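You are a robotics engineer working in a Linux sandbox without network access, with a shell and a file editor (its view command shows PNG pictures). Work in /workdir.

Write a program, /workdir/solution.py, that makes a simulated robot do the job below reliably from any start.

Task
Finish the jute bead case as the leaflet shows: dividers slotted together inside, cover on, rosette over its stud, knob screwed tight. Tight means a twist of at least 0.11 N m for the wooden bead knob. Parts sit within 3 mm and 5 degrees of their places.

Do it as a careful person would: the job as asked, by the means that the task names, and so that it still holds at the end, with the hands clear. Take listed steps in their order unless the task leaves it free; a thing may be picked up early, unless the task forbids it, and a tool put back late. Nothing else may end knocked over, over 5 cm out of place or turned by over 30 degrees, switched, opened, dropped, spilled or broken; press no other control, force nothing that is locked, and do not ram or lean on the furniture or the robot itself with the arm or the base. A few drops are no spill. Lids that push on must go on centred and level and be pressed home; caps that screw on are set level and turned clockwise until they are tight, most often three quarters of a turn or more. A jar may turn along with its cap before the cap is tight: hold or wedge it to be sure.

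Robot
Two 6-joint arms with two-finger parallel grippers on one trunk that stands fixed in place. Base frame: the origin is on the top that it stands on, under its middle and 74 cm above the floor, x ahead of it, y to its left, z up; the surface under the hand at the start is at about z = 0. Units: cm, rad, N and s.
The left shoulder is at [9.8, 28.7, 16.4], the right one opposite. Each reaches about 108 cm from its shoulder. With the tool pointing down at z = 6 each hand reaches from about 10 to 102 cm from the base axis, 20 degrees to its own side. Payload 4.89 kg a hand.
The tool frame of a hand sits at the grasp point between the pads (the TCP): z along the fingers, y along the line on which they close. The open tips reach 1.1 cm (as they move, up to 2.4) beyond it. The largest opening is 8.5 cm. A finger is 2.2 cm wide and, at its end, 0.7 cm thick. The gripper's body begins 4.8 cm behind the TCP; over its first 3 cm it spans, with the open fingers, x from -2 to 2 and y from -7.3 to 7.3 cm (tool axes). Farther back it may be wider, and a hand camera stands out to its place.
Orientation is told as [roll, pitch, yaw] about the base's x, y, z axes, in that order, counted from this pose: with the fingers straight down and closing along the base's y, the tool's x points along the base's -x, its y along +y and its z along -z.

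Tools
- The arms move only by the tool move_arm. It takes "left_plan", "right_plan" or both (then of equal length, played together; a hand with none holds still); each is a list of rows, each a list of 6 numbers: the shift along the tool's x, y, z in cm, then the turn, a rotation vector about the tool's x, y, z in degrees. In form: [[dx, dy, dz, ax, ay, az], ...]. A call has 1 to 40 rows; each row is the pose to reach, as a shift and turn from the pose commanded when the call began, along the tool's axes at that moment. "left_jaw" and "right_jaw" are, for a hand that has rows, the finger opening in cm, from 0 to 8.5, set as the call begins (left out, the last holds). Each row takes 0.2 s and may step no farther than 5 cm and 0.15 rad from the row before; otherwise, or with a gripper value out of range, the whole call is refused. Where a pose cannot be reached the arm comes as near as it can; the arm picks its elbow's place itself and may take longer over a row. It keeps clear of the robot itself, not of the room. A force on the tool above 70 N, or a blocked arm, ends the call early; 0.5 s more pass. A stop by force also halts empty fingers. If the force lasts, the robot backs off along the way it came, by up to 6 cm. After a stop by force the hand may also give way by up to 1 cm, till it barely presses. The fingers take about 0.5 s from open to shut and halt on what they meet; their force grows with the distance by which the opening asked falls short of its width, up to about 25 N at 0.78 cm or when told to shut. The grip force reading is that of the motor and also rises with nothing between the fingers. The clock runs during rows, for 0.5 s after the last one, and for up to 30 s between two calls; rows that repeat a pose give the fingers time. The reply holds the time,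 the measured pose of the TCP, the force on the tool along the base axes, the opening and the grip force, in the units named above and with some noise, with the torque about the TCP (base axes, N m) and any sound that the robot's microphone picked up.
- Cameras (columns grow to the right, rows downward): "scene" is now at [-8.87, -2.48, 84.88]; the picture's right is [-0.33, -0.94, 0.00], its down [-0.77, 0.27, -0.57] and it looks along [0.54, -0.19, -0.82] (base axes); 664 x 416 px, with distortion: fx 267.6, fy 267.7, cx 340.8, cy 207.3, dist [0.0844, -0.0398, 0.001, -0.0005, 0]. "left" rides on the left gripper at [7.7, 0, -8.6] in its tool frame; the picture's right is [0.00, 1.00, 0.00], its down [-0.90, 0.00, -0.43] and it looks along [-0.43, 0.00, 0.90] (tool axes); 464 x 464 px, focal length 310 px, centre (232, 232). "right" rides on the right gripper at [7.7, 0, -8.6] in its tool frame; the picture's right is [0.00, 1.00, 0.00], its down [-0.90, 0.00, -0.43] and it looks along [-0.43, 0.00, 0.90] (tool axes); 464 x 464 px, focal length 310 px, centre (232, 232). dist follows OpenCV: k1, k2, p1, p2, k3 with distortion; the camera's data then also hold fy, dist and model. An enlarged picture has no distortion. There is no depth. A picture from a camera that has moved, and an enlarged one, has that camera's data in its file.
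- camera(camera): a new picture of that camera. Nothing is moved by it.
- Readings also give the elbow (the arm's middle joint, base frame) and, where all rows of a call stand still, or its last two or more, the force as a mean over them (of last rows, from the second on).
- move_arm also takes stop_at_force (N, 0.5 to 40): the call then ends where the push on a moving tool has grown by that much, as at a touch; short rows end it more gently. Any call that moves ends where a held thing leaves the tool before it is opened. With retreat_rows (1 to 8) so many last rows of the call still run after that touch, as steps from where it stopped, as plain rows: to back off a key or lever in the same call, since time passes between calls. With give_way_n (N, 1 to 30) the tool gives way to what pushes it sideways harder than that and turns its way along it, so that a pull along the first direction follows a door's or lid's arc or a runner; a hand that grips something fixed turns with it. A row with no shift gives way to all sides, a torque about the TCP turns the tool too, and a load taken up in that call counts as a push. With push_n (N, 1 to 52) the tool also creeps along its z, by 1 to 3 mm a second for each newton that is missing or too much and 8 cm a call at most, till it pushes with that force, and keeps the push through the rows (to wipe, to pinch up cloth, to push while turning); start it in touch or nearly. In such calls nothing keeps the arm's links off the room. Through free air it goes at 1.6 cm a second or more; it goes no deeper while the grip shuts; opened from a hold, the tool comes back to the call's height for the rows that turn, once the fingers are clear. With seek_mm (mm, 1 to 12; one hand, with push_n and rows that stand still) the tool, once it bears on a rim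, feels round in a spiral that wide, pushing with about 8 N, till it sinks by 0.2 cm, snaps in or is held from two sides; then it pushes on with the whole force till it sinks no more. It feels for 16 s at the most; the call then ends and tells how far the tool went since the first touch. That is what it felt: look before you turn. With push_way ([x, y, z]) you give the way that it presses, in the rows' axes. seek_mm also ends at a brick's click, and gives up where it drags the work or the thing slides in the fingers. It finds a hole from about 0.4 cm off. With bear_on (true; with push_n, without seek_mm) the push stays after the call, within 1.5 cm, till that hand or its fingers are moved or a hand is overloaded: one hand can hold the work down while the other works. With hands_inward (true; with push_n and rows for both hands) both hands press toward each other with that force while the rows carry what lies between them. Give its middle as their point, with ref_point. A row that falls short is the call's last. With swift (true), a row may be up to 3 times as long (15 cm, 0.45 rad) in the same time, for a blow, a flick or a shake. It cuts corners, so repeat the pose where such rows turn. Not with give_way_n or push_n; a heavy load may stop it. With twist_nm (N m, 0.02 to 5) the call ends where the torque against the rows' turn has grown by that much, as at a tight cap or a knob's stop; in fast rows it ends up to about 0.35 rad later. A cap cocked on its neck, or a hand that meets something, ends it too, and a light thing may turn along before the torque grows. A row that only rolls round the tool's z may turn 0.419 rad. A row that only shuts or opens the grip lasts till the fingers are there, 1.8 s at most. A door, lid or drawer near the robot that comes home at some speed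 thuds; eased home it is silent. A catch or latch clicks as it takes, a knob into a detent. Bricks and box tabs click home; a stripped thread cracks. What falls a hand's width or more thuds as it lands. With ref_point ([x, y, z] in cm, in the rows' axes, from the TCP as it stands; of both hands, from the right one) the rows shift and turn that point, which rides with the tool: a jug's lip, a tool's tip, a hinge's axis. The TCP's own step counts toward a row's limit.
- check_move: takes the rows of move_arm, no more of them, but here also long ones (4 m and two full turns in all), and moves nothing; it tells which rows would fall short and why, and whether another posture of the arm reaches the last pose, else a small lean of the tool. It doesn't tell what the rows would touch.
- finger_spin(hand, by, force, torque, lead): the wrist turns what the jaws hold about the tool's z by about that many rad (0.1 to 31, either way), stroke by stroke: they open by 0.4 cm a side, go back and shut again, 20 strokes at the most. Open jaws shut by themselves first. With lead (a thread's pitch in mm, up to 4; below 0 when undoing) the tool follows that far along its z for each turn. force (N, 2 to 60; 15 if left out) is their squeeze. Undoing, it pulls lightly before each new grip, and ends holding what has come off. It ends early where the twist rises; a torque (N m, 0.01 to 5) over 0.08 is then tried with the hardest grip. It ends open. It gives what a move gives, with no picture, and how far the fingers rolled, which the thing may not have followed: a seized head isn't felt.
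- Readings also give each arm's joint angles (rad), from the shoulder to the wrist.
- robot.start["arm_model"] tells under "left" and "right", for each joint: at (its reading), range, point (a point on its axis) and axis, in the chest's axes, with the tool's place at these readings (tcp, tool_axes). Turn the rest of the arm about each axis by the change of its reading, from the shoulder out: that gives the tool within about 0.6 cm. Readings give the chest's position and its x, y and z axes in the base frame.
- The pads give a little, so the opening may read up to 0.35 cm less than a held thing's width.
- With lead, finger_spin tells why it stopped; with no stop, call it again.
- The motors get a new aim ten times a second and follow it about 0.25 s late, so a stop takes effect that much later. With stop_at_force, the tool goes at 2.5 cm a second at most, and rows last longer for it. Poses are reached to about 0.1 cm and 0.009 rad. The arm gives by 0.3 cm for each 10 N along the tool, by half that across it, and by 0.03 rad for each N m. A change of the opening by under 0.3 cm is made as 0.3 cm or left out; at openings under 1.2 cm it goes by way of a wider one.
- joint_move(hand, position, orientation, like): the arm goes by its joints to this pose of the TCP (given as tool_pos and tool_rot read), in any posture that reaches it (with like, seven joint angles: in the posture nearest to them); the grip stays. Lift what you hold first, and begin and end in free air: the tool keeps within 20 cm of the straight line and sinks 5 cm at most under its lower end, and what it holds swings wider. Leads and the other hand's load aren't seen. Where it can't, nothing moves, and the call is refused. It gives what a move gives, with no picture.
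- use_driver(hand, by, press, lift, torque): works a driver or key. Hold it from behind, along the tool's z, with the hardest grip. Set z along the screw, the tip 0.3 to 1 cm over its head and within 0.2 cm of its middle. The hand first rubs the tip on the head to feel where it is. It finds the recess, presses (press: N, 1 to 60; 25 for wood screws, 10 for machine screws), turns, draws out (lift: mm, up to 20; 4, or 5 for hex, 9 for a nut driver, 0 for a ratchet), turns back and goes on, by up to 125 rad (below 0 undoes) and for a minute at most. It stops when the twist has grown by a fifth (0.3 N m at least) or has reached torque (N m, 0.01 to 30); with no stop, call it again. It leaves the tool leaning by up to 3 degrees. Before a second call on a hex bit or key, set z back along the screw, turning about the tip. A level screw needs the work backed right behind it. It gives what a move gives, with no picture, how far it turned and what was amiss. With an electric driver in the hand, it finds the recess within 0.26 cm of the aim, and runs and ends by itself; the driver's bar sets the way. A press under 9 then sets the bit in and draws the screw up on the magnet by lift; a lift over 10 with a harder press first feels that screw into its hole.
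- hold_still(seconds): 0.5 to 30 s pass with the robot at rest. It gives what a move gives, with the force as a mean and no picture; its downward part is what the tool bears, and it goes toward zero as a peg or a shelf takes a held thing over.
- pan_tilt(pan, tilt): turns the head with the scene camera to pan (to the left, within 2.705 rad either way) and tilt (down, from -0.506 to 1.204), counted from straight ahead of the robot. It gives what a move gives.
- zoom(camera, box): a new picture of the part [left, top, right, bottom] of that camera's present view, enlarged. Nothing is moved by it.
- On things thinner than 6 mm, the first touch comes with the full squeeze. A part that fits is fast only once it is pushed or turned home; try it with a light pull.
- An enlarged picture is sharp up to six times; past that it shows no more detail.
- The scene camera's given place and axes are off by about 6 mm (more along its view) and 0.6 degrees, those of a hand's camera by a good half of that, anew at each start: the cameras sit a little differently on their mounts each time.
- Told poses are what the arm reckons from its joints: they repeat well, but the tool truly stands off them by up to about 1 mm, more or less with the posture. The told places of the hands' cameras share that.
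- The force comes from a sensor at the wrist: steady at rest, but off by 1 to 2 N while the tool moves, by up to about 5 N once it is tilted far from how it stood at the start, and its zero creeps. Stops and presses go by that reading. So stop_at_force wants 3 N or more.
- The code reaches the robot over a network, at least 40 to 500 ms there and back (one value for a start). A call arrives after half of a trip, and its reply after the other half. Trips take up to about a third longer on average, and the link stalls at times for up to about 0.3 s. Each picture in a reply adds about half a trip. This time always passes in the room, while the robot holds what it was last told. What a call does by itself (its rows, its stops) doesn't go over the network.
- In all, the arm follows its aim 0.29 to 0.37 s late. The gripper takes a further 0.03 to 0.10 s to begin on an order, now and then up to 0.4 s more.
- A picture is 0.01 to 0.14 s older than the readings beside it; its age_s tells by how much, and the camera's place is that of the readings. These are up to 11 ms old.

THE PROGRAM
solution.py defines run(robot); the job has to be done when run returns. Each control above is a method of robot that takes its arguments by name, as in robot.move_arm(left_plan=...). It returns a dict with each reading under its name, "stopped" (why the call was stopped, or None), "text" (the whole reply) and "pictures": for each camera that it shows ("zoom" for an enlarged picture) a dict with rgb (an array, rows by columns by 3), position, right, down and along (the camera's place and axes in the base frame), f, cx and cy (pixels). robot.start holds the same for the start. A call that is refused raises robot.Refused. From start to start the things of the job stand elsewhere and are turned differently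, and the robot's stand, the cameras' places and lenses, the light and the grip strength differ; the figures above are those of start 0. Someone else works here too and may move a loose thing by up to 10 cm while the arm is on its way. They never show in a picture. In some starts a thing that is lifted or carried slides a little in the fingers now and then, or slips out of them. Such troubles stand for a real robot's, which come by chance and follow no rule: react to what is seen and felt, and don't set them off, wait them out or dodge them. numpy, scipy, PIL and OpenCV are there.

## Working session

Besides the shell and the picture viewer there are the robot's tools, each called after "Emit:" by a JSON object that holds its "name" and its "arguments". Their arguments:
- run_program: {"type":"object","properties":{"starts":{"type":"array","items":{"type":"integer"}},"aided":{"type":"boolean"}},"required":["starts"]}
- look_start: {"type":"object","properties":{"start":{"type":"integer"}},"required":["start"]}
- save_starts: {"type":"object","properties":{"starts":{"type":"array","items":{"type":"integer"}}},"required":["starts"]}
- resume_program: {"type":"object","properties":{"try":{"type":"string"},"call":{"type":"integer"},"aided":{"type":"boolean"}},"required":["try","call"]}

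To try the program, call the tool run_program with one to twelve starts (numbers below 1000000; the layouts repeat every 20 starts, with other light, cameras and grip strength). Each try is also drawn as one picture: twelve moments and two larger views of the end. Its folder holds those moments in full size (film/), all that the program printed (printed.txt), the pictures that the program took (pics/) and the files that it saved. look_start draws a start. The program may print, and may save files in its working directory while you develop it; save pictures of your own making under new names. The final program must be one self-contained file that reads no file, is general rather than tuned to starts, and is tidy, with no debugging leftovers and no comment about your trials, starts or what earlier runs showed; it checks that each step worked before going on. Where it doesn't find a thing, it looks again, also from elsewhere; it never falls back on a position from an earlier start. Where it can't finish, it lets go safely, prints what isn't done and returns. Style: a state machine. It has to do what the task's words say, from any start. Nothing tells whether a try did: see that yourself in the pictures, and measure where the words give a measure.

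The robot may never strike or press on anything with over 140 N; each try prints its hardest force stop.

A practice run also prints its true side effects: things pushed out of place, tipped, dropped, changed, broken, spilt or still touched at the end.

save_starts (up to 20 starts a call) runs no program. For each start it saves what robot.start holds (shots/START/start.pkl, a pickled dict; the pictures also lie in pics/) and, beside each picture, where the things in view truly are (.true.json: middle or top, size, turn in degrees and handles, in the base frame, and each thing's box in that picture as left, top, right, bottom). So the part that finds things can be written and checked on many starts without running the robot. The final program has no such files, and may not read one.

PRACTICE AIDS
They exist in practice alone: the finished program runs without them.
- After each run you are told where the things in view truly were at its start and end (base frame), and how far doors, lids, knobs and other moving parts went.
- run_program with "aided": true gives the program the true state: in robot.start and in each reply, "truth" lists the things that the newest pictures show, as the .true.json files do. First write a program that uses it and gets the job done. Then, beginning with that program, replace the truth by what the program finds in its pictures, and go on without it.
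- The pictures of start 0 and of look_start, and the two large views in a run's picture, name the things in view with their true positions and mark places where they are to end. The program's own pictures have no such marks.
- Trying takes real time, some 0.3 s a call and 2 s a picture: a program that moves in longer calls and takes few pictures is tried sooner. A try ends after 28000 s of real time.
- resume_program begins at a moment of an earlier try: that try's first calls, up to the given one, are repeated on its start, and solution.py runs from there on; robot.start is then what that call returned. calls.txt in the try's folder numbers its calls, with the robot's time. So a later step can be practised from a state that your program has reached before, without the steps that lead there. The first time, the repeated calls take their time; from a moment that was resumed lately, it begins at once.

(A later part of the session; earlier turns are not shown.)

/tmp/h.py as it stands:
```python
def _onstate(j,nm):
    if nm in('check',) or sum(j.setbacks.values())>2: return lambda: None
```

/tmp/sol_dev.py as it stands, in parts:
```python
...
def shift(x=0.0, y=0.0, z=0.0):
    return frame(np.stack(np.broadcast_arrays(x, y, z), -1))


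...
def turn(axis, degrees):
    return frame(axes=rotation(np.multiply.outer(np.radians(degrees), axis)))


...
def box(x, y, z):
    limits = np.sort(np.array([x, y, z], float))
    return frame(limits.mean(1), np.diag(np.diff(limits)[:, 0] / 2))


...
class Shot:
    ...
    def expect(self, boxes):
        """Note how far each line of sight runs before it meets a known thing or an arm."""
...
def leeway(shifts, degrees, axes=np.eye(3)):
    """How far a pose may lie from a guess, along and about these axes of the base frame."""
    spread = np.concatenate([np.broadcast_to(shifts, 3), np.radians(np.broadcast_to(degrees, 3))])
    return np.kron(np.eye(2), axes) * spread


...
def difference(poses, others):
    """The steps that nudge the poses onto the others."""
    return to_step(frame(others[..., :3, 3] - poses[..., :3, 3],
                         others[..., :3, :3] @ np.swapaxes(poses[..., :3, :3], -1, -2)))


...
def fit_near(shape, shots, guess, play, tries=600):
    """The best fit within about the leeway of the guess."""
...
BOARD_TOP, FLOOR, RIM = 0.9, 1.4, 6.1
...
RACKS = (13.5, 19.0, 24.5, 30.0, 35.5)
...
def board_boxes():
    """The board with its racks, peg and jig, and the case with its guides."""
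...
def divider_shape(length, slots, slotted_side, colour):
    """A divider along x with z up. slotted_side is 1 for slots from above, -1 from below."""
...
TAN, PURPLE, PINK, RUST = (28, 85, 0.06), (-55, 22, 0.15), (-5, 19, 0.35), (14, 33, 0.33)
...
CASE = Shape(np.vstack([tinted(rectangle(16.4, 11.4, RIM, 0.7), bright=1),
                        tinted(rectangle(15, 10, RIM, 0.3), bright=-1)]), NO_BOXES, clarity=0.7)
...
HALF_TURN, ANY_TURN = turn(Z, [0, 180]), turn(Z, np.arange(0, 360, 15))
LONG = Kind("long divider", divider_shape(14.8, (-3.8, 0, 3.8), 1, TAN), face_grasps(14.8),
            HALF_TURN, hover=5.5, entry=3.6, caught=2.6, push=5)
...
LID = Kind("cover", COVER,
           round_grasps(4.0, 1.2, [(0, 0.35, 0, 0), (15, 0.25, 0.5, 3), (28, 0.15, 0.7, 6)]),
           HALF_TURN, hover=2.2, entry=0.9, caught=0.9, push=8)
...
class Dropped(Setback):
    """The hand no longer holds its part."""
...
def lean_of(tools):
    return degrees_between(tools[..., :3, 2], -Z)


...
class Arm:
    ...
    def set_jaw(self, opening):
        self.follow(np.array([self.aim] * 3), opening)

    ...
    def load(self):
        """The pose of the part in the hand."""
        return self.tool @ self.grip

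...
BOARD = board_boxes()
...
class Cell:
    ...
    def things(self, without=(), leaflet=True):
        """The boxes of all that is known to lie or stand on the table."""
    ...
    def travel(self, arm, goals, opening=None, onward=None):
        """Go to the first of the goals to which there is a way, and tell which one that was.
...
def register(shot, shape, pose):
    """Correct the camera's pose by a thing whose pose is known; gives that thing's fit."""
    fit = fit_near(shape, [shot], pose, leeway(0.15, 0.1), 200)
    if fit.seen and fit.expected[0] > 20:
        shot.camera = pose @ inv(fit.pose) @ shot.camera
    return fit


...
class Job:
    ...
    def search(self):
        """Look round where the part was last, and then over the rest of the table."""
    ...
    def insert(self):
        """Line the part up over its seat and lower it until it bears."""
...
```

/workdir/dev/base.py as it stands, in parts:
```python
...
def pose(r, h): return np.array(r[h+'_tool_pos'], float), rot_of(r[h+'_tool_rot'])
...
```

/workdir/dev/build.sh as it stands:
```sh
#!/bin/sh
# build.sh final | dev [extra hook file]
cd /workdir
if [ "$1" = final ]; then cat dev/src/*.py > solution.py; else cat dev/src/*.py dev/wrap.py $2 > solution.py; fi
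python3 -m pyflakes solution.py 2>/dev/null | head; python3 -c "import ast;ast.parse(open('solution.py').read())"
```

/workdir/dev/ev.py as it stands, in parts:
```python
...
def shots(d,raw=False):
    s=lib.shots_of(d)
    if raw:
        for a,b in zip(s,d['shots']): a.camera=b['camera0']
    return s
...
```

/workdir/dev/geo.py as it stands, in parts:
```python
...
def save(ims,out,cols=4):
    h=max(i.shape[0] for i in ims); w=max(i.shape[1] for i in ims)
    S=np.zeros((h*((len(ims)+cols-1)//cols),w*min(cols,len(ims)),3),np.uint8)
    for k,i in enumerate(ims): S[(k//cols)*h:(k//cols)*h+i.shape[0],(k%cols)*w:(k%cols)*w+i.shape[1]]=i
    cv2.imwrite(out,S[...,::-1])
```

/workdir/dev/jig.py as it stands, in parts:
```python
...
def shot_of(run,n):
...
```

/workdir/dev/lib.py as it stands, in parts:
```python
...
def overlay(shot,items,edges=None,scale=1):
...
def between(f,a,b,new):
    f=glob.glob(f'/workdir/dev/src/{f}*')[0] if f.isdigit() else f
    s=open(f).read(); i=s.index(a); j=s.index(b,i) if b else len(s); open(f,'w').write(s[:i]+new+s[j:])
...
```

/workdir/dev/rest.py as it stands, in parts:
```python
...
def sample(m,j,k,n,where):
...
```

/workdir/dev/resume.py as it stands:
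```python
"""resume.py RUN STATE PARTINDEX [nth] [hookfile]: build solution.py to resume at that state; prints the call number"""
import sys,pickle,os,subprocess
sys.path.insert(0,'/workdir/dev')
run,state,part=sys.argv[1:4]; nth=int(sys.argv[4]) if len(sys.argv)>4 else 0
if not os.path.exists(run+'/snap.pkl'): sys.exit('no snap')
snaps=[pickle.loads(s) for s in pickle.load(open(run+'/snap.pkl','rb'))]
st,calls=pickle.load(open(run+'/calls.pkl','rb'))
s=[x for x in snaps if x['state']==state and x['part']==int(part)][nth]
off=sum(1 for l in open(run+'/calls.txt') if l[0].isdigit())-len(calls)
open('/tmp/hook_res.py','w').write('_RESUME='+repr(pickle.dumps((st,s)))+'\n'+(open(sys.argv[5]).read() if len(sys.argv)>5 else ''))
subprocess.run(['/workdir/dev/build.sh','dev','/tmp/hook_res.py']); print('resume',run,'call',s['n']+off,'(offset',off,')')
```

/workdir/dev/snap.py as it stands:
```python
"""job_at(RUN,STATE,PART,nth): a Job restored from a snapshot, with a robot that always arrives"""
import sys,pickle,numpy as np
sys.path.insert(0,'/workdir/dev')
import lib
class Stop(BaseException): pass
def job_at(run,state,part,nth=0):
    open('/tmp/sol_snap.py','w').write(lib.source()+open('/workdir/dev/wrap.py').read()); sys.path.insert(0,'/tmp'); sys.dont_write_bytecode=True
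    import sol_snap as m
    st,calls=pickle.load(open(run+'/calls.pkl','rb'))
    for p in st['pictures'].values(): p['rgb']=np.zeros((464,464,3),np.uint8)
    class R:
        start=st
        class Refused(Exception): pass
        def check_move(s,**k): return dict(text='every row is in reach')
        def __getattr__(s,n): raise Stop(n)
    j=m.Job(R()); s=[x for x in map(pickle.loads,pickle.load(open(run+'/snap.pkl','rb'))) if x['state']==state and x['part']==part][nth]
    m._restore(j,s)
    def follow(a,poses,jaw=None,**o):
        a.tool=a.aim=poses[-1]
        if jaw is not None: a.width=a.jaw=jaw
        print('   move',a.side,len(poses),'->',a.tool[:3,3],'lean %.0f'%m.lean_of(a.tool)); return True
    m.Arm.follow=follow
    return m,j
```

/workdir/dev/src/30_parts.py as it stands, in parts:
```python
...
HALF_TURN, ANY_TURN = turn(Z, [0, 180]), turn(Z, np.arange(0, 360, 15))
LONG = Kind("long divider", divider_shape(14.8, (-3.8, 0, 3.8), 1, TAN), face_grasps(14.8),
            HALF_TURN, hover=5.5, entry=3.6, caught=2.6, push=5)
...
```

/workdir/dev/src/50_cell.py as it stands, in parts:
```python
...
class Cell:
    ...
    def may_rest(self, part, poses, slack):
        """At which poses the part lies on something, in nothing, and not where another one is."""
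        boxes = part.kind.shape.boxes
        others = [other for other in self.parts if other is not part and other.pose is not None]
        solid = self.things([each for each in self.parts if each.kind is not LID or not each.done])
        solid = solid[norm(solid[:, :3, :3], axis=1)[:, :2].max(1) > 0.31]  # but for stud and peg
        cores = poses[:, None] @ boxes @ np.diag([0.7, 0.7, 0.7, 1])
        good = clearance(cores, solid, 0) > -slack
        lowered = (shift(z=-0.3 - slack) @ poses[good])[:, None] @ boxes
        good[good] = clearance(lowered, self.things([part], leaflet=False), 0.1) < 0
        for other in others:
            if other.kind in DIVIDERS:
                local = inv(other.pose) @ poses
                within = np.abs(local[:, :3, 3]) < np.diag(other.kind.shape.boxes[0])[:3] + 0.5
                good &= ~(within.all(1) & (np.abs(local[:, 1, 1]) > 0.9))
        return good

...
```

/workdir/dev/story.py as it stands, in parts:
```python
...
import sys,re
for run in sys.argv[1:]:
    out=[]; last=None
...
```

View /workdir/pics/a.png

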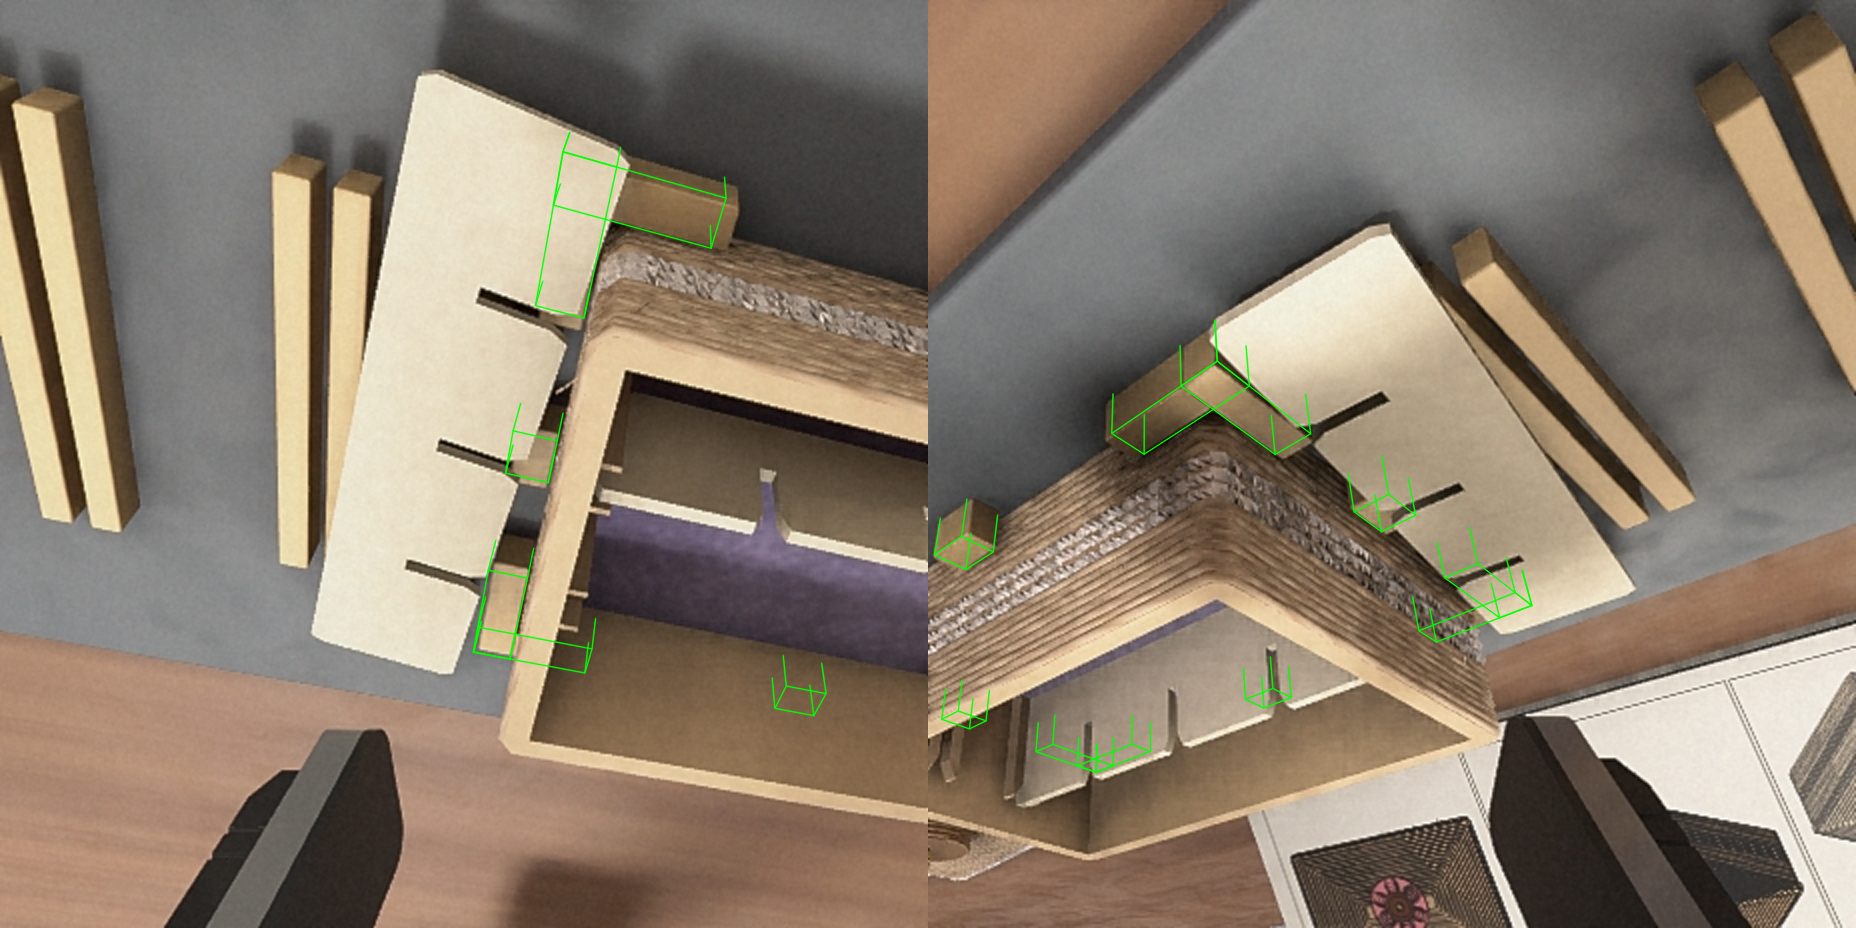

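```bash
cd /workdir; python3 - <<'E'
import sys; sys.path.insert(0,'dev'); from lib import sub,between
between('30','def board_boxes','def divider_shape','''def board_boxes():
    """The board with its racks, peg and jig, and the case with its guides."""
    low, jig = BOARD_TOP, (BOARD_TOP, 2.1)
    boxes = [box((-39, 39), (-11, 11), (0, low)), box((-34.8, -34.2), (3.7, 4.3), (low, 2.7)),
             box((-8.2, 8.2), (-5.7, 5.7), (low, FLOOR))]
    for s in (1, -1):
        boxes += [box((7.5 * s, 8.2 * s), (-5.7, 5.7), (low, RIM)),
                  box((-8.2, 8.2), (5 * s, 5.7 * s), (low, RIM))]
        boxes += [box((8.3 * s, 9.3 * s), y, jig) for y in ((-6.8, -3.5), (-0.6, 0.6), (3.5, 6.8))]
        boxes += [box(x, (5.8 * s, 6.8 * s), jig) for x in ((-9.3, -6), (-0.6, 0.6), (6, 9.3))]
        boxes += [box((7 * s, 7.5 * s), (y - 0.2, y + 0.2), (FLOOR, 5))
                  for y in (-2.1, -1.3, 1.3, 2.1)]
        boxes += [box((x + 0.18 * s, x + 0.88 * s), (-half, half), (low, 2.0))
                  for x, half in zip(RACKS, (5, 5, 3.5, 3.5, 3.5))]
    return np.array(boxes)


''')
E
cat > /tmp/st.py <<'E'
import re,glob,numpy as np,collections
T=collections.defaultdict(list);F=collections.defaultdict(list)
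for f in glob.glob('runs/0[34]*/log.txt'):
    if int(f.split('/')[1][:3])<34: continue
    for l in open(f):
        m=re.search(r'spot \[.*?\] (\w+) x(\d) sup ([\d.]+) st ([\d.]+) (\[.*?\])/(\[.*?\])( UNSEEN)? sc (-?\d+) \[(.*?)\] tilt ([\d.]+).*ERR \[(.*?)\] true tilt (\d+)',l)
        if not m: continue
        e=np.linalg.norm(np.array(m[11].split(),float)); 
        (T if e<0.45 else F)[m[1]].append((float(m[3]),not m[7],int(m[8]),f.split('/')[1],round(e,1),m[9],m[10]))
for k in T:
    t=np.array([x[0] for x in T[k]]); print(k,len(t),'true pct',np.percentile(t,[0,1,3,10,50]).round(2),'unseen',sum(not x[1] for x in T[k]))
    print('  false seen',[(x[0],x[2],x[3][:3]+x[3][9:],float(x[4])) for x in sorted(F[k],reverse=True) if x[1]][:22])
E
python3 /tmp/st.py; cat dev/rest2.py
```

```text
short 277 true pct [0.45 0.63 0.69 0.77 0.96] unseen 6
  false seen [(1.05, 31, '03556', 45.4), (1.04, 38, '03554', 16.6), (1.03, 60, '03558', 2.4), (1.02, 60, '03558', 2.5), (1.0, 23, '03554', 56.1), (1.0, 22, '03554', 12.7), (0.99, 22, '03554', 23.2), (0.98, 55, '03558', 2.5), (0.97, 23, '03554', 22.4), (0.96, 55, '03558', 2.4), (0.96, 52, '03558', 2.3), (0.93, 66, '03558', 2.5), (0.92, 29, '03554', 12.8), (0.91, 19, '03554', 12.7), (0.89, 67, '03558', 2.5), (0.89, 21, '03556', 55.4), (0.87, 60, '03558', 2.5), (0.87, 26, '03556', 6.5), (0.86, 62, '03558', 2.5), (0.86, 21, '03554', 16.2), (0.85, 22, '03554', 16.3), (0.84, 59, '03558', 2.5)]
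cover 63 true pct [0.91 0.92 0.95 0.98 1.09] unseen 0
  false seen [(1.02, 153, '03444', 0.6), (0.65, 51, '04469', 1.3), (0.64, 44, '04469', 1.0)]
rosette 59 true pct [0.65 0.74 0.83 0.9  1.04] unseen 0
  false seen [(1.58, 11, '03452', 18.1), (1.32, 49, '04471', 0.7), (1.29, 48, '03443', 0.6), (1.25, 46, '04463', 0.7), (1.19, 33, '03559', 0.5), (1.13, 40, '03451', 0.7), (1.06, 67, '03444', 0.7), (0.9, 13, '03452', 10.6), (0.85, 9, '03452', 4.8), (0.83, 15, '03452', 19.4), (0.71, 12, '03452', 5.3), (0.71, 10, '03452', 6.2)]
knob 103 true pct [0.61 0.65 0.66 0.74 0.97] unseen 7
  false seen [(1.03, 17, '03452', 0.7), (0.87, 56, '03444', 0.9), (0.85, 44, '03452', 0.5)]
long 234 true pct [0.57 0.59 0.63 0.7  0.94] unseen 10
  false seen [(0.93, 41, '04467', 19.3), (0.93, 37, '04467', 19.5), (0.92, 28, '04467', 25.5), (0.86, 56, '04467', 19.6), (0.77, 49, '04467', 22.7), (0.76, 38, '04467', 61.9), (0.75, 47, '04467', 55.8), (0.72, 70, '04467', 0.5), (0.72, 52, '04467', 2.9), (0.71, 46, '04467', 49.9), (0.71, 29, '04467', 19.6), (0.7, 55, '04467', 2.9), (0.7, 34, '04467', 26.2), (0.69, 73, '03446', 1.2), (0.69, 70, '04467', 3.8), (0.69, 65, '04467', 3.0), (0.69, 50, '04467', 19.3), (0.69, 41, '04467', 20.8), (0.68, 93, '04467', 3.8), (0.68, 70, '03446', 1.2), (0.68, 60, '04467', 0.5), (0.67, 67, '04251', 1.7)]
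import sys,time,pickle,io,contextlib; sys.path.insert(0,'/workdir/dev')
import snap,rest,numpy as np
from collections import Counter
np.set_printoptions(precision=1,suppress=True)
m,j=snap.job_at('runs/026_start36','reach',4,1); c=j.cell
home=[m.tool_pose((36,0.85*a.base[1],33)) for a in c.arms]
for where in ('rack','way'):
    for k in (0,1,2,4):
        rest.sample(m,j,k,0,where); P=pickle.load(open(f'/tmp/rest_{where}{k}.pkl','rb')); n=Counter(); ex=[]; t=time.time()
        for p in P:
            for a,h in zip(c.arms,home): a.tool=a.aim=h
            j.part.pose=p; g=next((g for a in c.nearest_first(p[:3,3]) for g in j.grasps(a)),None)
            if g: n['scoop' if len(g.way)>1 else 'face' if g.width<1 else 'edge']+=1; continue
            l=np.linalg.inv(c.board)@p; d='(%.1f %.1f z%.1f roll%.0f pitch%.0f yaw%.0f)'%(*l[:3,3],np.degrees(np.arcsin(l[2,2]))*np.sign(l[0,2]),np.degrees(np.arcsin(abs(l[2,0]))),np.degrees(np.arctan2(l[1,0],l[0,0]))%180)
            keep=[q.pose for q in c.parts]
            for q in c.parts[k+1:]:
                if q.kind is j.part.kind: q.pose=None
            G=lambda: next((g for a in c.nearest_first(p[:3,3]) for g in j.grasps(a)),None)
            if G(): n['twin']+=1
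            else:
                w=c.ways_out(j.part); j.part.pose=m.frame(2.3*w[0])@p if len(w) else p
                key='shoved' if G() else 'none'; n[key]+=1; ex.append(d+key)
            for q,o in zip(c.parts,keep): q.pose=o
        print(where,k,dict(n),'%.1fs'%((time.time()-t)/60),*ex[:4],sep=' ')
```

```bash
cd /workdir; grep "spot \[" runs/044_start67/log.txt | grep -v UNSEEN | grep long | sed -e 's/spot \[[^]]*\]//' -e 's/true tilt.*//' -e 's/  */ /g' | cut -c1-150 | tail -n +3
```

```text
 #258 f48 long x3 sup 0.75 st 0.00 [17 56 0]/[47 78 14] sc 47 [58.56 55.66 2.43] tilt 3.1 yaw 179.8 ERR [26.06 49.36 0.23] 
 #337 f59 long x3 sup 0.72 st 0.00 [59 8 47]/[106 37 83] sc 70 [32.79 6.36 2.55] tilt 89.2 yaw 173.5 ERR [0.29 0.06 0.35] 
 #343 f60 long x2 sup 0.81 st 0.00 [61 45]/[ 82 105] sc 67 [32.77 6.37 2.52] tilt 89.3 yaw 173.5 ERR [0.27 0.07 0.32] 
 #398 f70 long x3 sup 0.63 st 0.00 [20 19 38]/[43 42 89] sc 43 [27.61 -4.37 4.22] tilt 173.2 yaw -90.2 ERR [-6.59 0.13 0.92] 
 #456 f78 long x3 sup 0.92 st 0.00 [34 2 6]/[40 7 18] sc 28 [35.11 31.31 6.64] tilt 5.8 yaw -0.1 ERR [ 2.61 25.01 4.44] 
 #472 f80 long x3 sup 0.86 st 0.00 [18 47 23]/[34 77 35] sc 56 [ 41.79 -22.51 1.83] tilt 99.0 yaw 99.5 ERR [ 7.59 -18.01 -1.47] 
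 #478 f81 long x2 sup 0.93 st 0.00 [26 30]/[36 50] sc 37 [ 41.81 -22.43 1.73] tilt 97.5 yaw 99.7 ERR [ 7.61 -17.93 -1.57] 
 #488 f82 long x2 sup 0.65 st 0.00 [25 47]/[67 90] sc 40 [ 41.75 -22.47 1.9 ] tilt 96.1 yaw 99.5 ERR [ 7.55 -17.97 -1.4 ] 
 #503 f85 long x3 sup 0.69 st 0.00 [17 37 20]/[55 65 31] sc 41 [ 34.48 -25.29 1.77] tilt 101.0 yaw -80.6 ERR [ 0.28 -20.79 -1.53] 
 #509 f86 long x2 sup 0.93 st 0.00 [32 30]/[45 49] sc 41 [ 34.24 -23.76 1.65] tilt 100.6 yaw -80.7 ERR [ 0.04 -19.26 -1.65] 
 #532 f88 long x3 sup 0.77 st 0.00 [34 16 22]/[45 40 48] sc 49 [ 19.75 -21.94 1.53] tilt 65.8 yaw 89.9 ERR [-14.45 -17.44 -1.77] 
 #633 f107 long x3 sup 0.62 st 0.00 [37 18 23]/[73 38 67] sc 44 [37.43 -4. 4.2 ] tilt 178.7 yaw 89.8 ERR [3.23 0.5 0.9 ] 
 #658 f110 long x3 sup 0.76 st 0.00 [38 20 0]/[69 40 0] sc 38 [ 26.08 -65.82 1.22] tilt 44.2 yaw -0.0 ERR [ -8.12 -61.32 -2.08] 
 #753 f125 long x3 sup 0.71 st 0.00 [53 21 0]/[77 72 0] sc 46 [22.66 55.21 2.21] tilt 16.0 yaw 179.9 ERR [-9.84 48.91 0.01] 
 #787 f131 long x2 sup 0.65 st 0.00 [32 16]/[53 53] sc 27 [ 40.83 -29.9 1.63] tilt 104.0 yaw -170.5 ERR [ 6.63 -25.4 -1.67] 
 #817 f136 long x3 sup 0.63 st 0.00 [49 39 35]/[98 95 88] sc 65 [ 34.54 -25.28 2.18] tilt 95.1 yaw 99.4 ERR [ 0.34 -20.78 -1.12] 
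 #841 f141 long x3 sup 0.70 st 0.00 [17 18 22]/[30 46 40] sc 34 [ 40.78 -29.81 1.96] tilt 96.5 yaw 9.8 ERR [ 6.58 -25.31 -1.34] 
 #847 f142 long x2 sup 0.63 st 0.00 [19 25]/[40 60] sc 24 [ 40.86 -29.88 1.74] tilt 101.8 yaw 9.5 ERR [ 6.66 -25.38 -1.56] 
 #856 f144 long x2 sup 0.67 st 0.00 [32 25]/[61 59] sc 31 [ 40.83 -29.9 1.65] tilt 101.8 yaw 9.5 ERR [ 6.63 -25.4 -1.65] 
 #859 f145 long x3 sup 0.63 st 0.00 [32 26 21]/[61 60 57] sc 41 [ 40.84 -29.89 1.68] tilt 101.0 yaw 9.6 ERR [ 6.64 -25.39 -1.62] 
 #898 f150 long x2 sup 0.71 st 0.00 [56 39]/[97 94] sc 53 [32.55 6.41 2.27] tilt 86.2 yaw -5.8 ERR [0.05 0.11 0.07] 
 #929 f155 long x3 sup 0.63 st 0.12 [38 47 31]/[87 93 83] sc 59 [35.64 -4.39 5.89] tilt 92.2 yaw -90.2 ERR [1.44 0.11 2.59] 
 #935 f156 long x2 sup 0.70 st 0.13 [49 48]/[106 91] sc 55 [35.63 -4.58 5.86] tilt 94.2 yaw -90.1 ERR [ 1.43 -0.08 2.56] 
 #982 f164 long x3 sup 0.72 st 0.00 [19 34 50]/[51 59 93] sc 62 [32.54 6.42 2.43] tilt 87.9 yaw -5.4 ERR [0.04 0.12 0.23] 
 #997 f167 long x2 sup 0.72 st 0.00 [43 49]/[ 83 100] sc 54 [32.56 6.4 2.26] tilt 88.0 yaw -6.0 ERR [0.06 0.1 0.06] 
 #1003 f169 long x4 sup 0.63 st 0.00 [33 40 46 23]/[ 82 100 82 60] sc 75 [32.53 6.45 2.24] tilt 88.4 yaw -5.4 ERR [0.03 0.15 0.04] 
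 #1019 f172 long x4 None
 #1034 f174 long x2 sup 0.71 st 0.00 [53 36]/[102 76] sc 53 [32.51 6.4 2.43] tilt 89.3 yaw 173.9 ERR [0.01 0.1 0.23] 
 #1037 f175 long x3 sup 0.65 st 0.00 [51 36 39]/[104 75 99] sc 70 [32.55 6.41 2.25] tilt 87.6 yaw 174.2 ERR [0.05 0.11 0.05] 
 #1040 f176 long x4 sup 0.67 st 0.00 [46 32 42 41]/[101 74 99 70] sc 91 [32.53 6.43 2.24] tilt 88.6 yaw 174.3 ERR [0.03 0.13 0.04] 
 #1048 f177 long x2 None
 #1071 f180 long x2 sup 0.82 st 0.00 [42 61]/[81 99] sc 66 [32.77 6.5 2.49] tilt 88.9 yaw 173.7 ERR [0.27 0.2 0.29] 
 #1074 f181 long x3 sup 0.66 st 0.00 [33 43 46]/[77 99 88] sc 66 [32.51 6.45 2.24] tilt 88.1 yaw 174.6 ERR [0.01 0.15 0.04] 
 #1088 f183 long x3 sup 0.68 st 0.00 [60 16 25]/[102 43 67] sc 60 [32.63 6.41 2.68] tilt 76.4 yaw -7.0 ERR [0.13 0.11 0.48] 
 #1094 f184 long x2 sup 0.73 st 0.00 [47 56]/[100 102] sc 60 [32.52 6.37 2.18] tilt 84.4 yaw -5.8 ERR [ 0.02 0.07 -0.02] 
 #1101 f186 long x2 None
 #1113 f187 long x3 sup 0.62 st 0.00 [23 23 28]/[38 81 52] sc 42 [27.82 -4.7 4.56] tilt 16.0 yaw 89.9 ERR [-6.38 -0.2 1.26] 
 #1135 f191 long x3 sup 0.65 st 0.00 [34 17 59]/[75 85 79] sc 63 [49.97 18.42 1.83] tilt 150.6 yaw -94.0 ERR [17.47 12.12 -0.37] 
 #1187 f199 long x3 sup 0.66 st 0.00 [25 20 30]/[58 32 73] sc 41 [ 32.75 -24.46 3.72] tilt 5.1 yaw -80.5 ERR [ -1.45 -19.96 0.42] 
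 #1350 f225 long x3 sup 0.73 st 0.00 [52 46 35]/[90 86 84] sc 81 [32.52 6.35 2.27] tilt 86.6 yaw 174.2 ERR [0.02 0.05 0.07] 
 #1356 f226 long x2 sup 0.75 st 0.00 [62 44]/[ 98 105] sc 62 [32.57 6.42 2.36] tilt 87.3 yaw 174.7 ERR [0.07 0.12 0.16] 
 #1359 f227 long x3 sup 0.66 st 0.00 [37 41 43]/[ 92 103 67] sc 65 [32.54 6.46 2.21] tilt 87.2 yaw 174.4 ERR [0.04 0.16 0.01] 
 #1376 f231 long x4 sup 0.68 st 0.14 [39 36 56 42]/[94 85 98 86] sc 93 [28.74 6.78 2.21] tilt 88.2 yaw 173.3 ERR [-3.76 0.48 0.01] 
 #1389 f235 long x3 sup 0.69 st 0.11 [52 36 38]/[92 83 85] sc 70 [28.75 6.78 2.26] tilt 89.1 yaw 173.5 ERR [-3.75 0.48 0.06] 
 #1392 f236 long x4 sup 0.70 st 0.00 [53 46 36 44]/[104 84 94 83] sc 104 [32.21 6.4 2.32] tilt 88.2 yaw 173.8 ERR [-0.29 0.1 0.12] 
 #1422 f240 long x3 sup 0.69 st 0.00 [42 37 29]/[81 79 64] sc 65 [35.6 -4.4 5.93] tilt 92.7 yaw 89.6 ERR [1.4 0.1 2.63] 
 #1442 f244 long x2 sup 0.72 st 0.00 [29 56]/[78 90] sc 52 [35.82 -4.5 5.71] tilt 112.7 yaw 89.2 ERR [ 1.62 -0. 2.41] 
 #1468 f248 long x2 sup 0.66 st 0.00 [30 45]/[ 61 100] sc 42 [32.49 6.46 2.3 ] tilt 90.7 yaw 174.7 ERR [-0.01 0.16 0.1 ] 
 #1489 f252 long x3 sup 0.63 st 0.00 [42 45 27]/[95 90 76] sc 64 [32.44 6.98 2.15] tilt 82.3 yaw -0.1 ERR [-0.06 0.68 -0.05] 
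 #1495 f253 long x2 sup 0.63 st 0.00 [43 30]/[81 83] sc 39 [32.51 6.54 2.23] tilt 89.3 yaw -4.7 ERR [0.01 0.24 0.03] 
 #1659 f279 long x3 sup 0.71 st 0.00 [35 49 35]/[59 93 90] sc 72 [32.47 6.38 2.33] tilt 82.5 yaw -6.6 ERR [-0.03 0.08 0.13] 
 #1670 f282 long x2 sup 0.67 st 0.00 [37 60]/[102 103] sc 52 [32.5 6.45 2.46] tilt 89.0 yaw 174.5 ERR [-0. 0.15 0.26] 
 #1673 f283 long x3 sup 0.69 st 0.00 [37 45 49]/[ 82 104 88] sc 72 [32.53 6.41 2.23] tilt 87.1 yaw 174.1 ERR [0.03 0.11 0.03] 
 #1689 f285 long x3 sup 0.67 st 0.00 [23 39 59]/[ 58 105 97] sc 71 [32.84 6.33 2.42] tilt 83.2 yaw -6.6 ERR [0.34 0.03 0.22] 
 #1753 f295 long x3 sup 0.71 st 0.00 [12 9 30]/[27 21 54] sc 29 [ 33.66 -24.06 2.69] tilt 90.0 yaw 96.4 ERR [ -0.54 -19.56 -0.61] 
 #1769 f299 long x2 sup 0.69 st 0.00 [29 58]/[ 74 105] sc 50 [ 34.28 -23.72 2.03] tilt 91.5 yaw 99.5 ERR [ 0.08 -19.22 -1.27] 
 #1861 f312 long x3 sup 0.83 st 0.02 [74 19 16]/[107 43 38] sc 72 [32.46 6.38 2.45] tilt 90.2 yaw 173.7 ERR [-0.04 0.08 0.25] 
 #1879 f316 long x2 sup 0.73 st 0.00 [49 48]/[ 85 105] sc 56 [32.53 6.41 2.23] tilt 86.6 yaw -6.0 ERR [0.03 0.11 0.03] 
 #1882 f317 long x3 sup 0.64 st 0.00 [43 46 30]/[ 86 105 76] sc 63 [32.52 6.47 2.21] tilt 86.1 yaw -5.2 ERR [0.02 0.17 0.01] 
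 #1910 f321 long x2 sup 0.87 st 0.00 [66 44]/[105 75] sc 74 [32.48 6.39 2.41] tilt 89.1 yaw -6.2 ERR [-0.02 0.09 0.21] 
 #1923 f325 long x3 sup 0.73 st 0.00 [32 68 30]/[ 86 103 66] sc 79 [32.51 6.39 2.34] tilt 88.6 yaw -6.1 ERR [0.01 0.09 0.14] 
 #1928 f326 long x4 sup 0.66 st 0.00 [39 44 31 43]/[ 87 104 65 84] sc 85 [32.52 6.45 2.25] tilt 88.0 yaw -5.4 ERR [0.02 0.15 0.05] 
```

```bash
cd /workdir; cat > /tmp/j3.py <<'E'
import sys; sys.path.insert(0,'dev')
from jig import *
run='runs/044_start67'
ims=[];shots=[]
for n in (994,997,1000,1003):
    sh,s,_=shot_of(run,n); sh.expect(s['board']@BOARD); c=sh.camera.copy(); f=register(sh,CASE,s['board']); print(n,f.support,f.expected,difference(c,sh.camera)); shots.append(sh)
g=shift(32.5,6.3,2.2)@turn(Z,-7)@turn(X,88)
f=fit_near(LONG.shape,shots,g,leeway(.2,3)); print(f.support,f.found,f.expected,f.pose[:3,3])
for sh in shots:
    h=fit_near(LONG.shape,[sh],f.pose,leeway(.1,.5)); print(h.support,difference(f.pose,h.pose))
lib.save([lib.overlay(sh,[(LONG.shape,f.pose)],scale=1.5) for sh in shots],'pics/a.png',2)
E
python3 /tmp/j3.py
```

```text
994 0.9019079430631028 [60.442] [ 0.052  0.016  0.041 -0.     0.    -0.   ]
997 1.113326732889575 [43.914] [-0.009  0.063 -0.039 -0.     0.     0.   ]
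1000 0.7787433272935165 [82.782] [-0.037  0.045 -0.015 -0.001  0.     0.   ]
1003 0.8707631202220976 [62.671] [-0.009  0.022 -0.022 -0.     0.     0.   ]
0.8483193645415634 [47.506 60.627 58.057 30.014] [ 82.252 100.675  89.933  57.548] [32.531  6.342  2.25 ]
1.0023797741363343 [ 0.053 -0.016  0.039  0.001  0.003 -0.   ]
0.9437976988056979 [ 0.017  0.019  0.044 -0.001 -0.     0.   ]
1.0413621535051274 [-0.034 -0.     0.009 -0.001 -0.002  0.002]
0.89906569618953 [-0.031  0.005  0.033  0.     0.    -0.002]
```

View /workdir/pics/a.png

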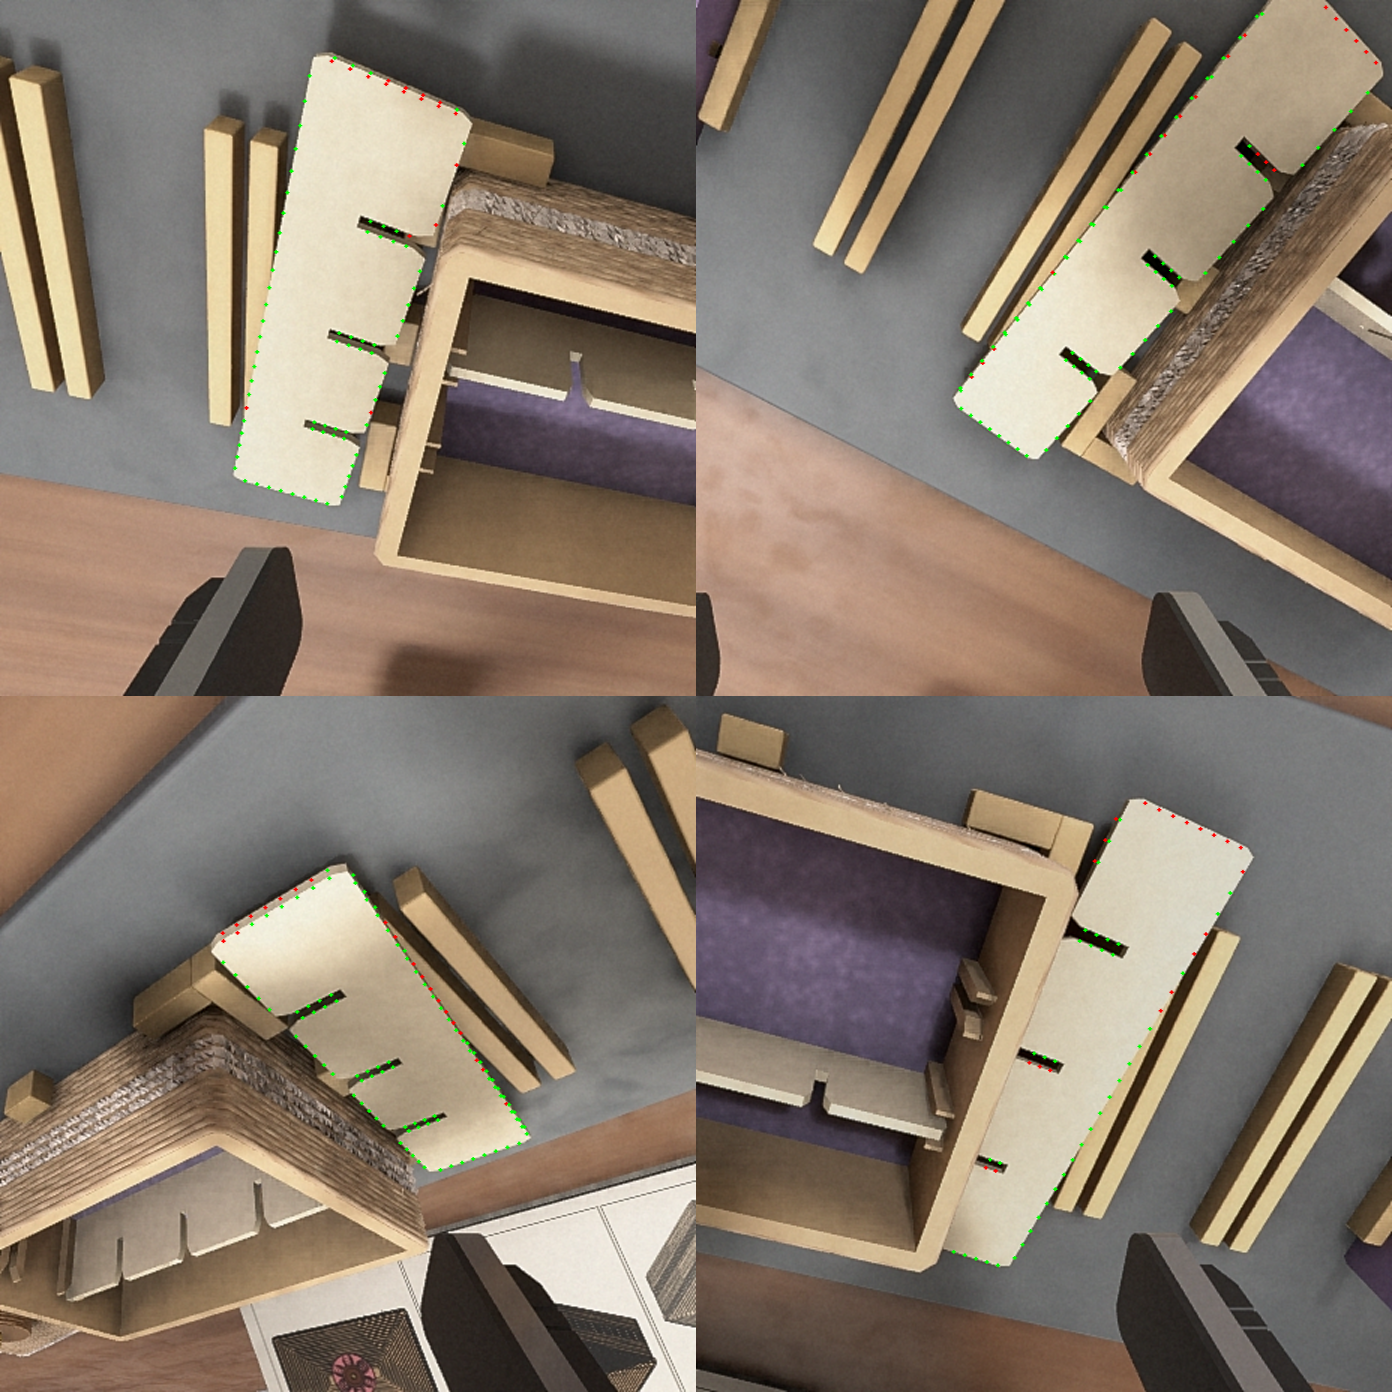

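```bash
cd /workdir; cat >> /tmp/j3.py <<'E'
print([t for t in _[993][2]['truth'] if 'divider' in t['name']][1:3])
for L in (14.7,14.8,14.85,14.9,15):
    f=fit_near(divider_shape(L,(-3.8,0,3.8),1,TAN),shots,g,leeway(.2,3)); print(L,f.support)
for sl in (3.7,3.75,3.8,3.85):
    f=fit_near(divider_shape(14.85,(-sl,0,sl),1,TAN),shots,g,leeway(.2,3)); print(sl,f.support)
E
python3 /tmp/j3.py | tail -10; cat dev/rest.py
```

```text
[{'name': 'long card divider', 'centre': [32.5, 6.3, 2.2], 'size': [14.8, 0.3, 3.8], 'yaw': -7.0, 'tilt': 88, 'foot_top_z': [2.0, 2.4]}, {'name': 'short card divider', 'centre': [32.5, 20.0, 2.8], 'size': [9.8, 0.3, 3.8], 'yaw': 0.0, 'tilt': 0, 'foot_top_z': [0.9, 4.7]}]
14.7 0.7917687009067774
14.8 0.8483193645415634
14.85 0.8932698968716526
14.9 0.9437494299395108
15 0.923794737462333
3.7 0.7853329441813597
3.75 0.8453705143029295
3.8 0.8932698968716526
3.85 0.8658171823244286
"""sample resting poses of a fallen part, and count those without a grasp"""
import sys,time,pickle,os; sys.path.insert(0,'/workdir/dev')
import snap,numpy as np
from scipy.optimize import linprog
def heights(m,boxes,pts):
    h=np.zeros(len(pts)); o=np.c_[pts,np.full(len(pts),30.)]
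    for b in boxes: 
        d=m.ray_depth(o,np.tile([0,0,-1.],(len(pts),1)),b); h=np.maximum(h,np.where(np.isfinite(d),30-d,0))
    return h
def settle(m,boxes,xy,yaw,local,thick):
    """local: footprint points (n,2) of a plate whose normal is z"""
    R=m.turn(m.Z,yaw)[:3,:3]; base=R.copy()
    for it in range(6):
        P=np.c_[local,np.full(len(local),-thick)]@R.T
        h=heights(m,boxes,P[:,:2]+xy)
        r=linprog([1,0,0],A_ub=-np.c_[np.ones(len(P)),P[:,:2]],b_ub=-h,bounds=[(0,20),(-1,1),(-1,1)])
        n=m.unit(np.array([-r.x[1],-r.x[2],1])); R=m.rotation(m.swing(m.Z,n))@base
    P=np.c_[local,np.full(len(local),-thick)]@R.T; h=heights(m,boxes,P[:,:2]+xy)
    z=(h-P[:,2]).max()
    if z>r.x[0]+thick/n[2]+0.15 or n[2]<0.75: return None
    return m.frame((*xy,z),R)
def sample(m,j,k,n,where):
    c=j.cell; rng=np.random.default_rng(k); out=[]
    for i,p in enumerate(c.parts[:5]): p.pose=c.board@p.place if i<k else j.racked(c.board)[i]; p.done=i<k
    part=j.part=c.parts[k]; part.pose=None; boxes=c.things(); half=part.kind.shape.boxes[0,0,0]
    local=m.combos(np.linspace(-half,half,50),np.linspace(-1.9,1.9,20)).T
    while len(out)<n:
        if where=='rack': lx,ly,yaw=m.RACKS[k]+rng.normal()*2,rng.normal()*.7,90+rng.normal()*8
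        else: lx,ly,yaw=rng.uniform(-10,m.RACKS[k]),rng.normal()*3,rng.uniform(0,180)
        at=c.board@m.shift(lx,ly,0)@m.turn(m.Z,yaw)
        p=settle(m,boxes,at[:2,3],np.degrees(np.arctan2(at[1,0],at[0,0])),local,.15)
        if p is not None: out.append(p@m.turn(m.X,90))
    return out
if __name__=='__main__':
    m,j=snap.job_at('runs/026_start36','reach',4,1); c=j.cell
    for where in ('rack','way'):
        for k in (0,1,2,4):
            f=f'/tmp/rest_{where}{k}.pkl'
            P=sample(m,j,k,0,where)
            if not os.path.exists(f): pickle.dump(sample(m,j,k,60,where),open(f,'wb'))
            P=pickle.load(open(f,'rb')); bad=[]; t=time.time(); rolled=shoved=0
            for p in P:
                j.part.pose=p; g=next((g for a in c.nearest_first(p[:3,3]) for g in j.grasps(a)),None)
                if g is None:
                    w=c.ways_out(j.part); j.part.pose=m.frame(2.3*w[0])@p if len(w) else p
                    g2=next((g for a in c.nearest_first(p[:3,3]) for g in j.grasps(a)),None); shoved+=g2 is not None
                    if g2 is not None: continue
                if g is None: l=np.linalg.inv(c.board)@p; bad.append('(%.1f %.1f z%.1f roll%.0f pitch%.0f yaw%.0f)'%(*l[:3,3],np.degrees(np.arcsin(abs(l[2,2]))),np.degrees(np.arcsin(abs(l[2,0]))),np.degrees(np.arctan2(l[1,0],l[0,0]))%180))
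                else: rolled+=g.width>3 and abs(g.tool[2,1])<.99
            print(where,k,'no grasp',len(bad),'of',len(P),'rolled',rolled,'shoved',shoved,'%.2fs'%((time.time()-t)/len(P)),*bad[:3])
```

```bash
cd /workdir; python3 - <<'E'
import sys; sys.path.insert(0,'dev'); from lib import sub,between
sub('30','divider_shape(14.8,','divider_shape(14.85,')
sub('50','''        solid = self.things([each for each in self.parts if each.kind is not LID or not each.done])
''','''        solid = self.things([each for each in self.parts if each.kind is not LID or each is part])
''')
sub('dev/rest.py',"        else: lx,ly,yaw","        elif where=='gap': lx,ly,yaw=rng.uniform(8.5,15),rng.normal()*1.5,90+rng.normal()*20\n        else: lx,ly,yaw")
sub('dev/rest2.py',"('rack','way')","sys.argv[1:]")
sub('dev/rest2.py',"        rest.sample(m,j,k,0,where); P=","        if not os.path.exists(f'/tmp/rest_{where}{k}.pkl'): pickle.dump(rest.sample(m,j,k,50,where),open(f'/tmp/rest_{where}{k}.pkl','wb'))\n        rest.sample(m,j,k,0,where); P=")
sub('dev/rest2.py',"import sys,time","import os,sys,time")
E
rm -f /tmp/rest_way*; time python3 dev/rest2.py gap way
```

```text
gap 0 {'edge': 42, 'scoop': 7, 'face': 1} 0.1s
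gap 1 {'edge': 44, 'scoop': 5, 'face': 1} 0.1s
gap 2 {'edge': 32, 'shoved': 10, 'scoop': 6, 'none': 2} 0.7s (11.3 -1.2 z2.2 roll-2 pitch0 yaw99)shoved (12.2 0.7 z2.0 roll27 pitch1 yaw89)shoved (12.1 0.6 z1.9 roll23 pitch2 yaw85)shoved (11.0 -1.3 z2.2 roll-2 pitch0 yaw86)shoved
gap 4 {'edge': 38, 'shoved': 5, 'scoop': 6, 'face': 1} 0.4s (14.6 0.6 z2.0 roll-29 pitch1 yaw88)shoved (11.9 1.6 z1.9 roll16 pitch5 yaw74)shoved (11.0 -1.3 z2.2 roll-1 pitch0 yaw84)shoved (12.3 0.5 z2.0 roll25 pitch2 yaw86)shoved
way 0 {'edge': 49, 'scoop': 1} 0.1s
way 1 {'edge': 49, 'scoop': 1} 0.0s
way 2 {'edge': 50} 0.0s
way 4 {'edge': 47, 'shoved': 2, 'scoop': 1} 0.1s (14.7 0.7 z2.0 roll-25 pitch2 yaw86)shoved (-2.2 -2.4 z5.4 roll0 pitch0 yaw173)shoved
real	2m18.528s
user	2m18.337s
sys	0m0.368s
```

```bash
cd /workdir; cat dev/hook_drop.py; echo ------; cat dev/hook_case.py; echo -----; cat /tmp/hook_stop2.py; python3 - <<'E'
import sys; sys.path.insert(0,'dev'); from lib import sub
sub('dev/resume.py',"off=sum(1 for l in open(run+'/calls.txt') if l[0].isdigit())-len(calls)","off=-sum(isinstance(c[2],str) for c in calls[:s['n']]); print(sum(1 for l in open(run+'/calls.txt') if l[0].isdigit()),len(calls),sum(isinstance(c[2],str) for c in calls))")
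E
python3 dev/resume.py runs/042_start51 search 3; sed -n 1,8p runs/044_start67/calls.txt; python3 dev/resume.py runs/044_start67 search 1 0 /tmp/hook_stop2.py
```

```text
_NOW=[None,None]; _PLAN=None
def _onstate(j,nm):
    global _PLAN
    _NOW[:]=j,nm
    if _PLAN is None:
        rng=np.random.default_rng(int(abs(np.sum(_REC.start['pictures']['left']['position'])*1e4+np.sum(_REC.start['pictures']['left']['rgb']))))
        _PLAN=_plan(rng); print('PLAN',_PLAN)
def _plan(rng):
    P={int(rng.integers(5)):('carry_over',rng.choice([0.8,0.9,1,1]))}
    for i in (5,6,7): P[i]=[('carry_over',0),('carry_over',0),('carry_over',rng.uniform(.3,1)),('insert',1)][rng.integers(4)]
    return P
def _before(s,name,kw):
    j,nm=_NOW; h=j and j.holder
    if name!='move_arm' or not h or h.side+'_plan' not in kw: return
    i=j.cell.parts.index(h.part); p=_PLAN.get(i)
    if not p or p[0]!=nm: return
    del _PLAN[i]; key,jaw=h.side+'_plan',h.side+'_jaw'; k=int(p[1]*len(kw[key])); print('INJECT',i,p)
    if k: s._r.move_arm(**{key:kw[key][:k]})
    s._r.move_arm(**{key:[[0]*6]*3,jaw:h.grasp.opening+.5})
    kw.clear(); kw.update({key:[[0]*6]*4,jaw:h.grasp.closed})
------

SETBACKS_PER_PART=12; _N=Counter(); _RNG=np.random.default_rng(SEED)
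def _onstate(j,nm):
    h=j.holder
    if nm=='close' and not h:
        g=j.grasp; print('   GRASP',len(g.way),'cost %.1f'%g.cost,'w %.1f'%g.width)
    if j.part is j.cell.cover: return lambda: None
    if nm=='align':
        i=j.cell.parts.index(h.part)
        if _N[i]<DROPS[i]:
            _N[i]+=1; n=h.load[:3,1]; a=h.load[:3,0]
            h.slide(frame(n*_RNG.normal()*SIG+a*_RNG.normal()*.15+Z*_RNG.uniform(0,1))@h.aim@turn(X,_RNG.normal()*TILT)@turn(Z,_RNG.normal()*TILT))
            print('INJECT',i); h.part,p=None,h.part; h.set_jaw(3); h.part=p
            def f(): raise Dropped('injected')
            return f
-----
def _onstate(j,nm):
    if nm in('check',) or sum(j.setbacks.values())>4: return lambda: None
739 693 0
resume runs/042_start51 call 482 (offset 0 )
1 1.6 s move_arm
2 3.3 s move_arm
3 3.8 s check_move
4 7.0 s move_arm
5 7.4 s camera
6 8.2 s check_move
7 11.7 s move_arm
8 12.2 s camera
1933 1933 0
resume runs/044_start67 call 84 (offset 0 )
```

```bash
cd /workdir; python3 - <<'E'
import sys; sys.path.insert(0,'dev'); from lib import between
between('dev/resume.py',"off=-sum","open('/tmp/hook_res.py'","off=sum(1 for l in open(run+'/calls.txt') if l[0].isdigit())-len(calls)\n")
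E
cat > dev/hook_way.py <<'E'

_N=Counter(); _RNG=np.random.default_rng(SEED)
def _onstate(j,nm):
    h=j.holder
    if nm=='close' and not h:
        g=j.grasp; print('   GRASP',len(g.way),'cost %.1f'%g.cost,'w %.1f'%g.width)
    if j.part is j.cell.cover: return lambda: None
    if nm=='carry_over' and h.load[2,2]>.95 and lean_of(h.tool)<30:
        i=j.cell.parts.index(h.part)
        if _N[i]<DROPS[i]:
            _N[i]+=1; c=j.cell
            x=_RNG.uniform(*SPAN); yaw=90+(_RNG.normal()*15 if i<2 else _RNG.normal()*3)
            at=c.board@shift(x,_RNG.normal()*.7,8.7+_RNG.uniform(0,1))@turn(Z,yaw)@turn(X,_RNG.normal()*8)
            if c.travel(h,at@HALF_TURN@inv(h.grip)) is None: return
            print('INJECT',i,x,yaw); h.part,p=None,h.part; h.set_jaw(3); h.part=p
            def f(): raise Dropped('injected')
            return f
E
(echo "SEED=1; DROPS=[0,2,2,2,2]; SPAN=(8.3,14)"; cat dev/hook_way.py) > /tmp/h.py;  python3 dev/resume.py runs/044_start67 search 1 0 /tmp/h.py
```

```text
resume runs/044_start67 call 84 (offset 0 )
```

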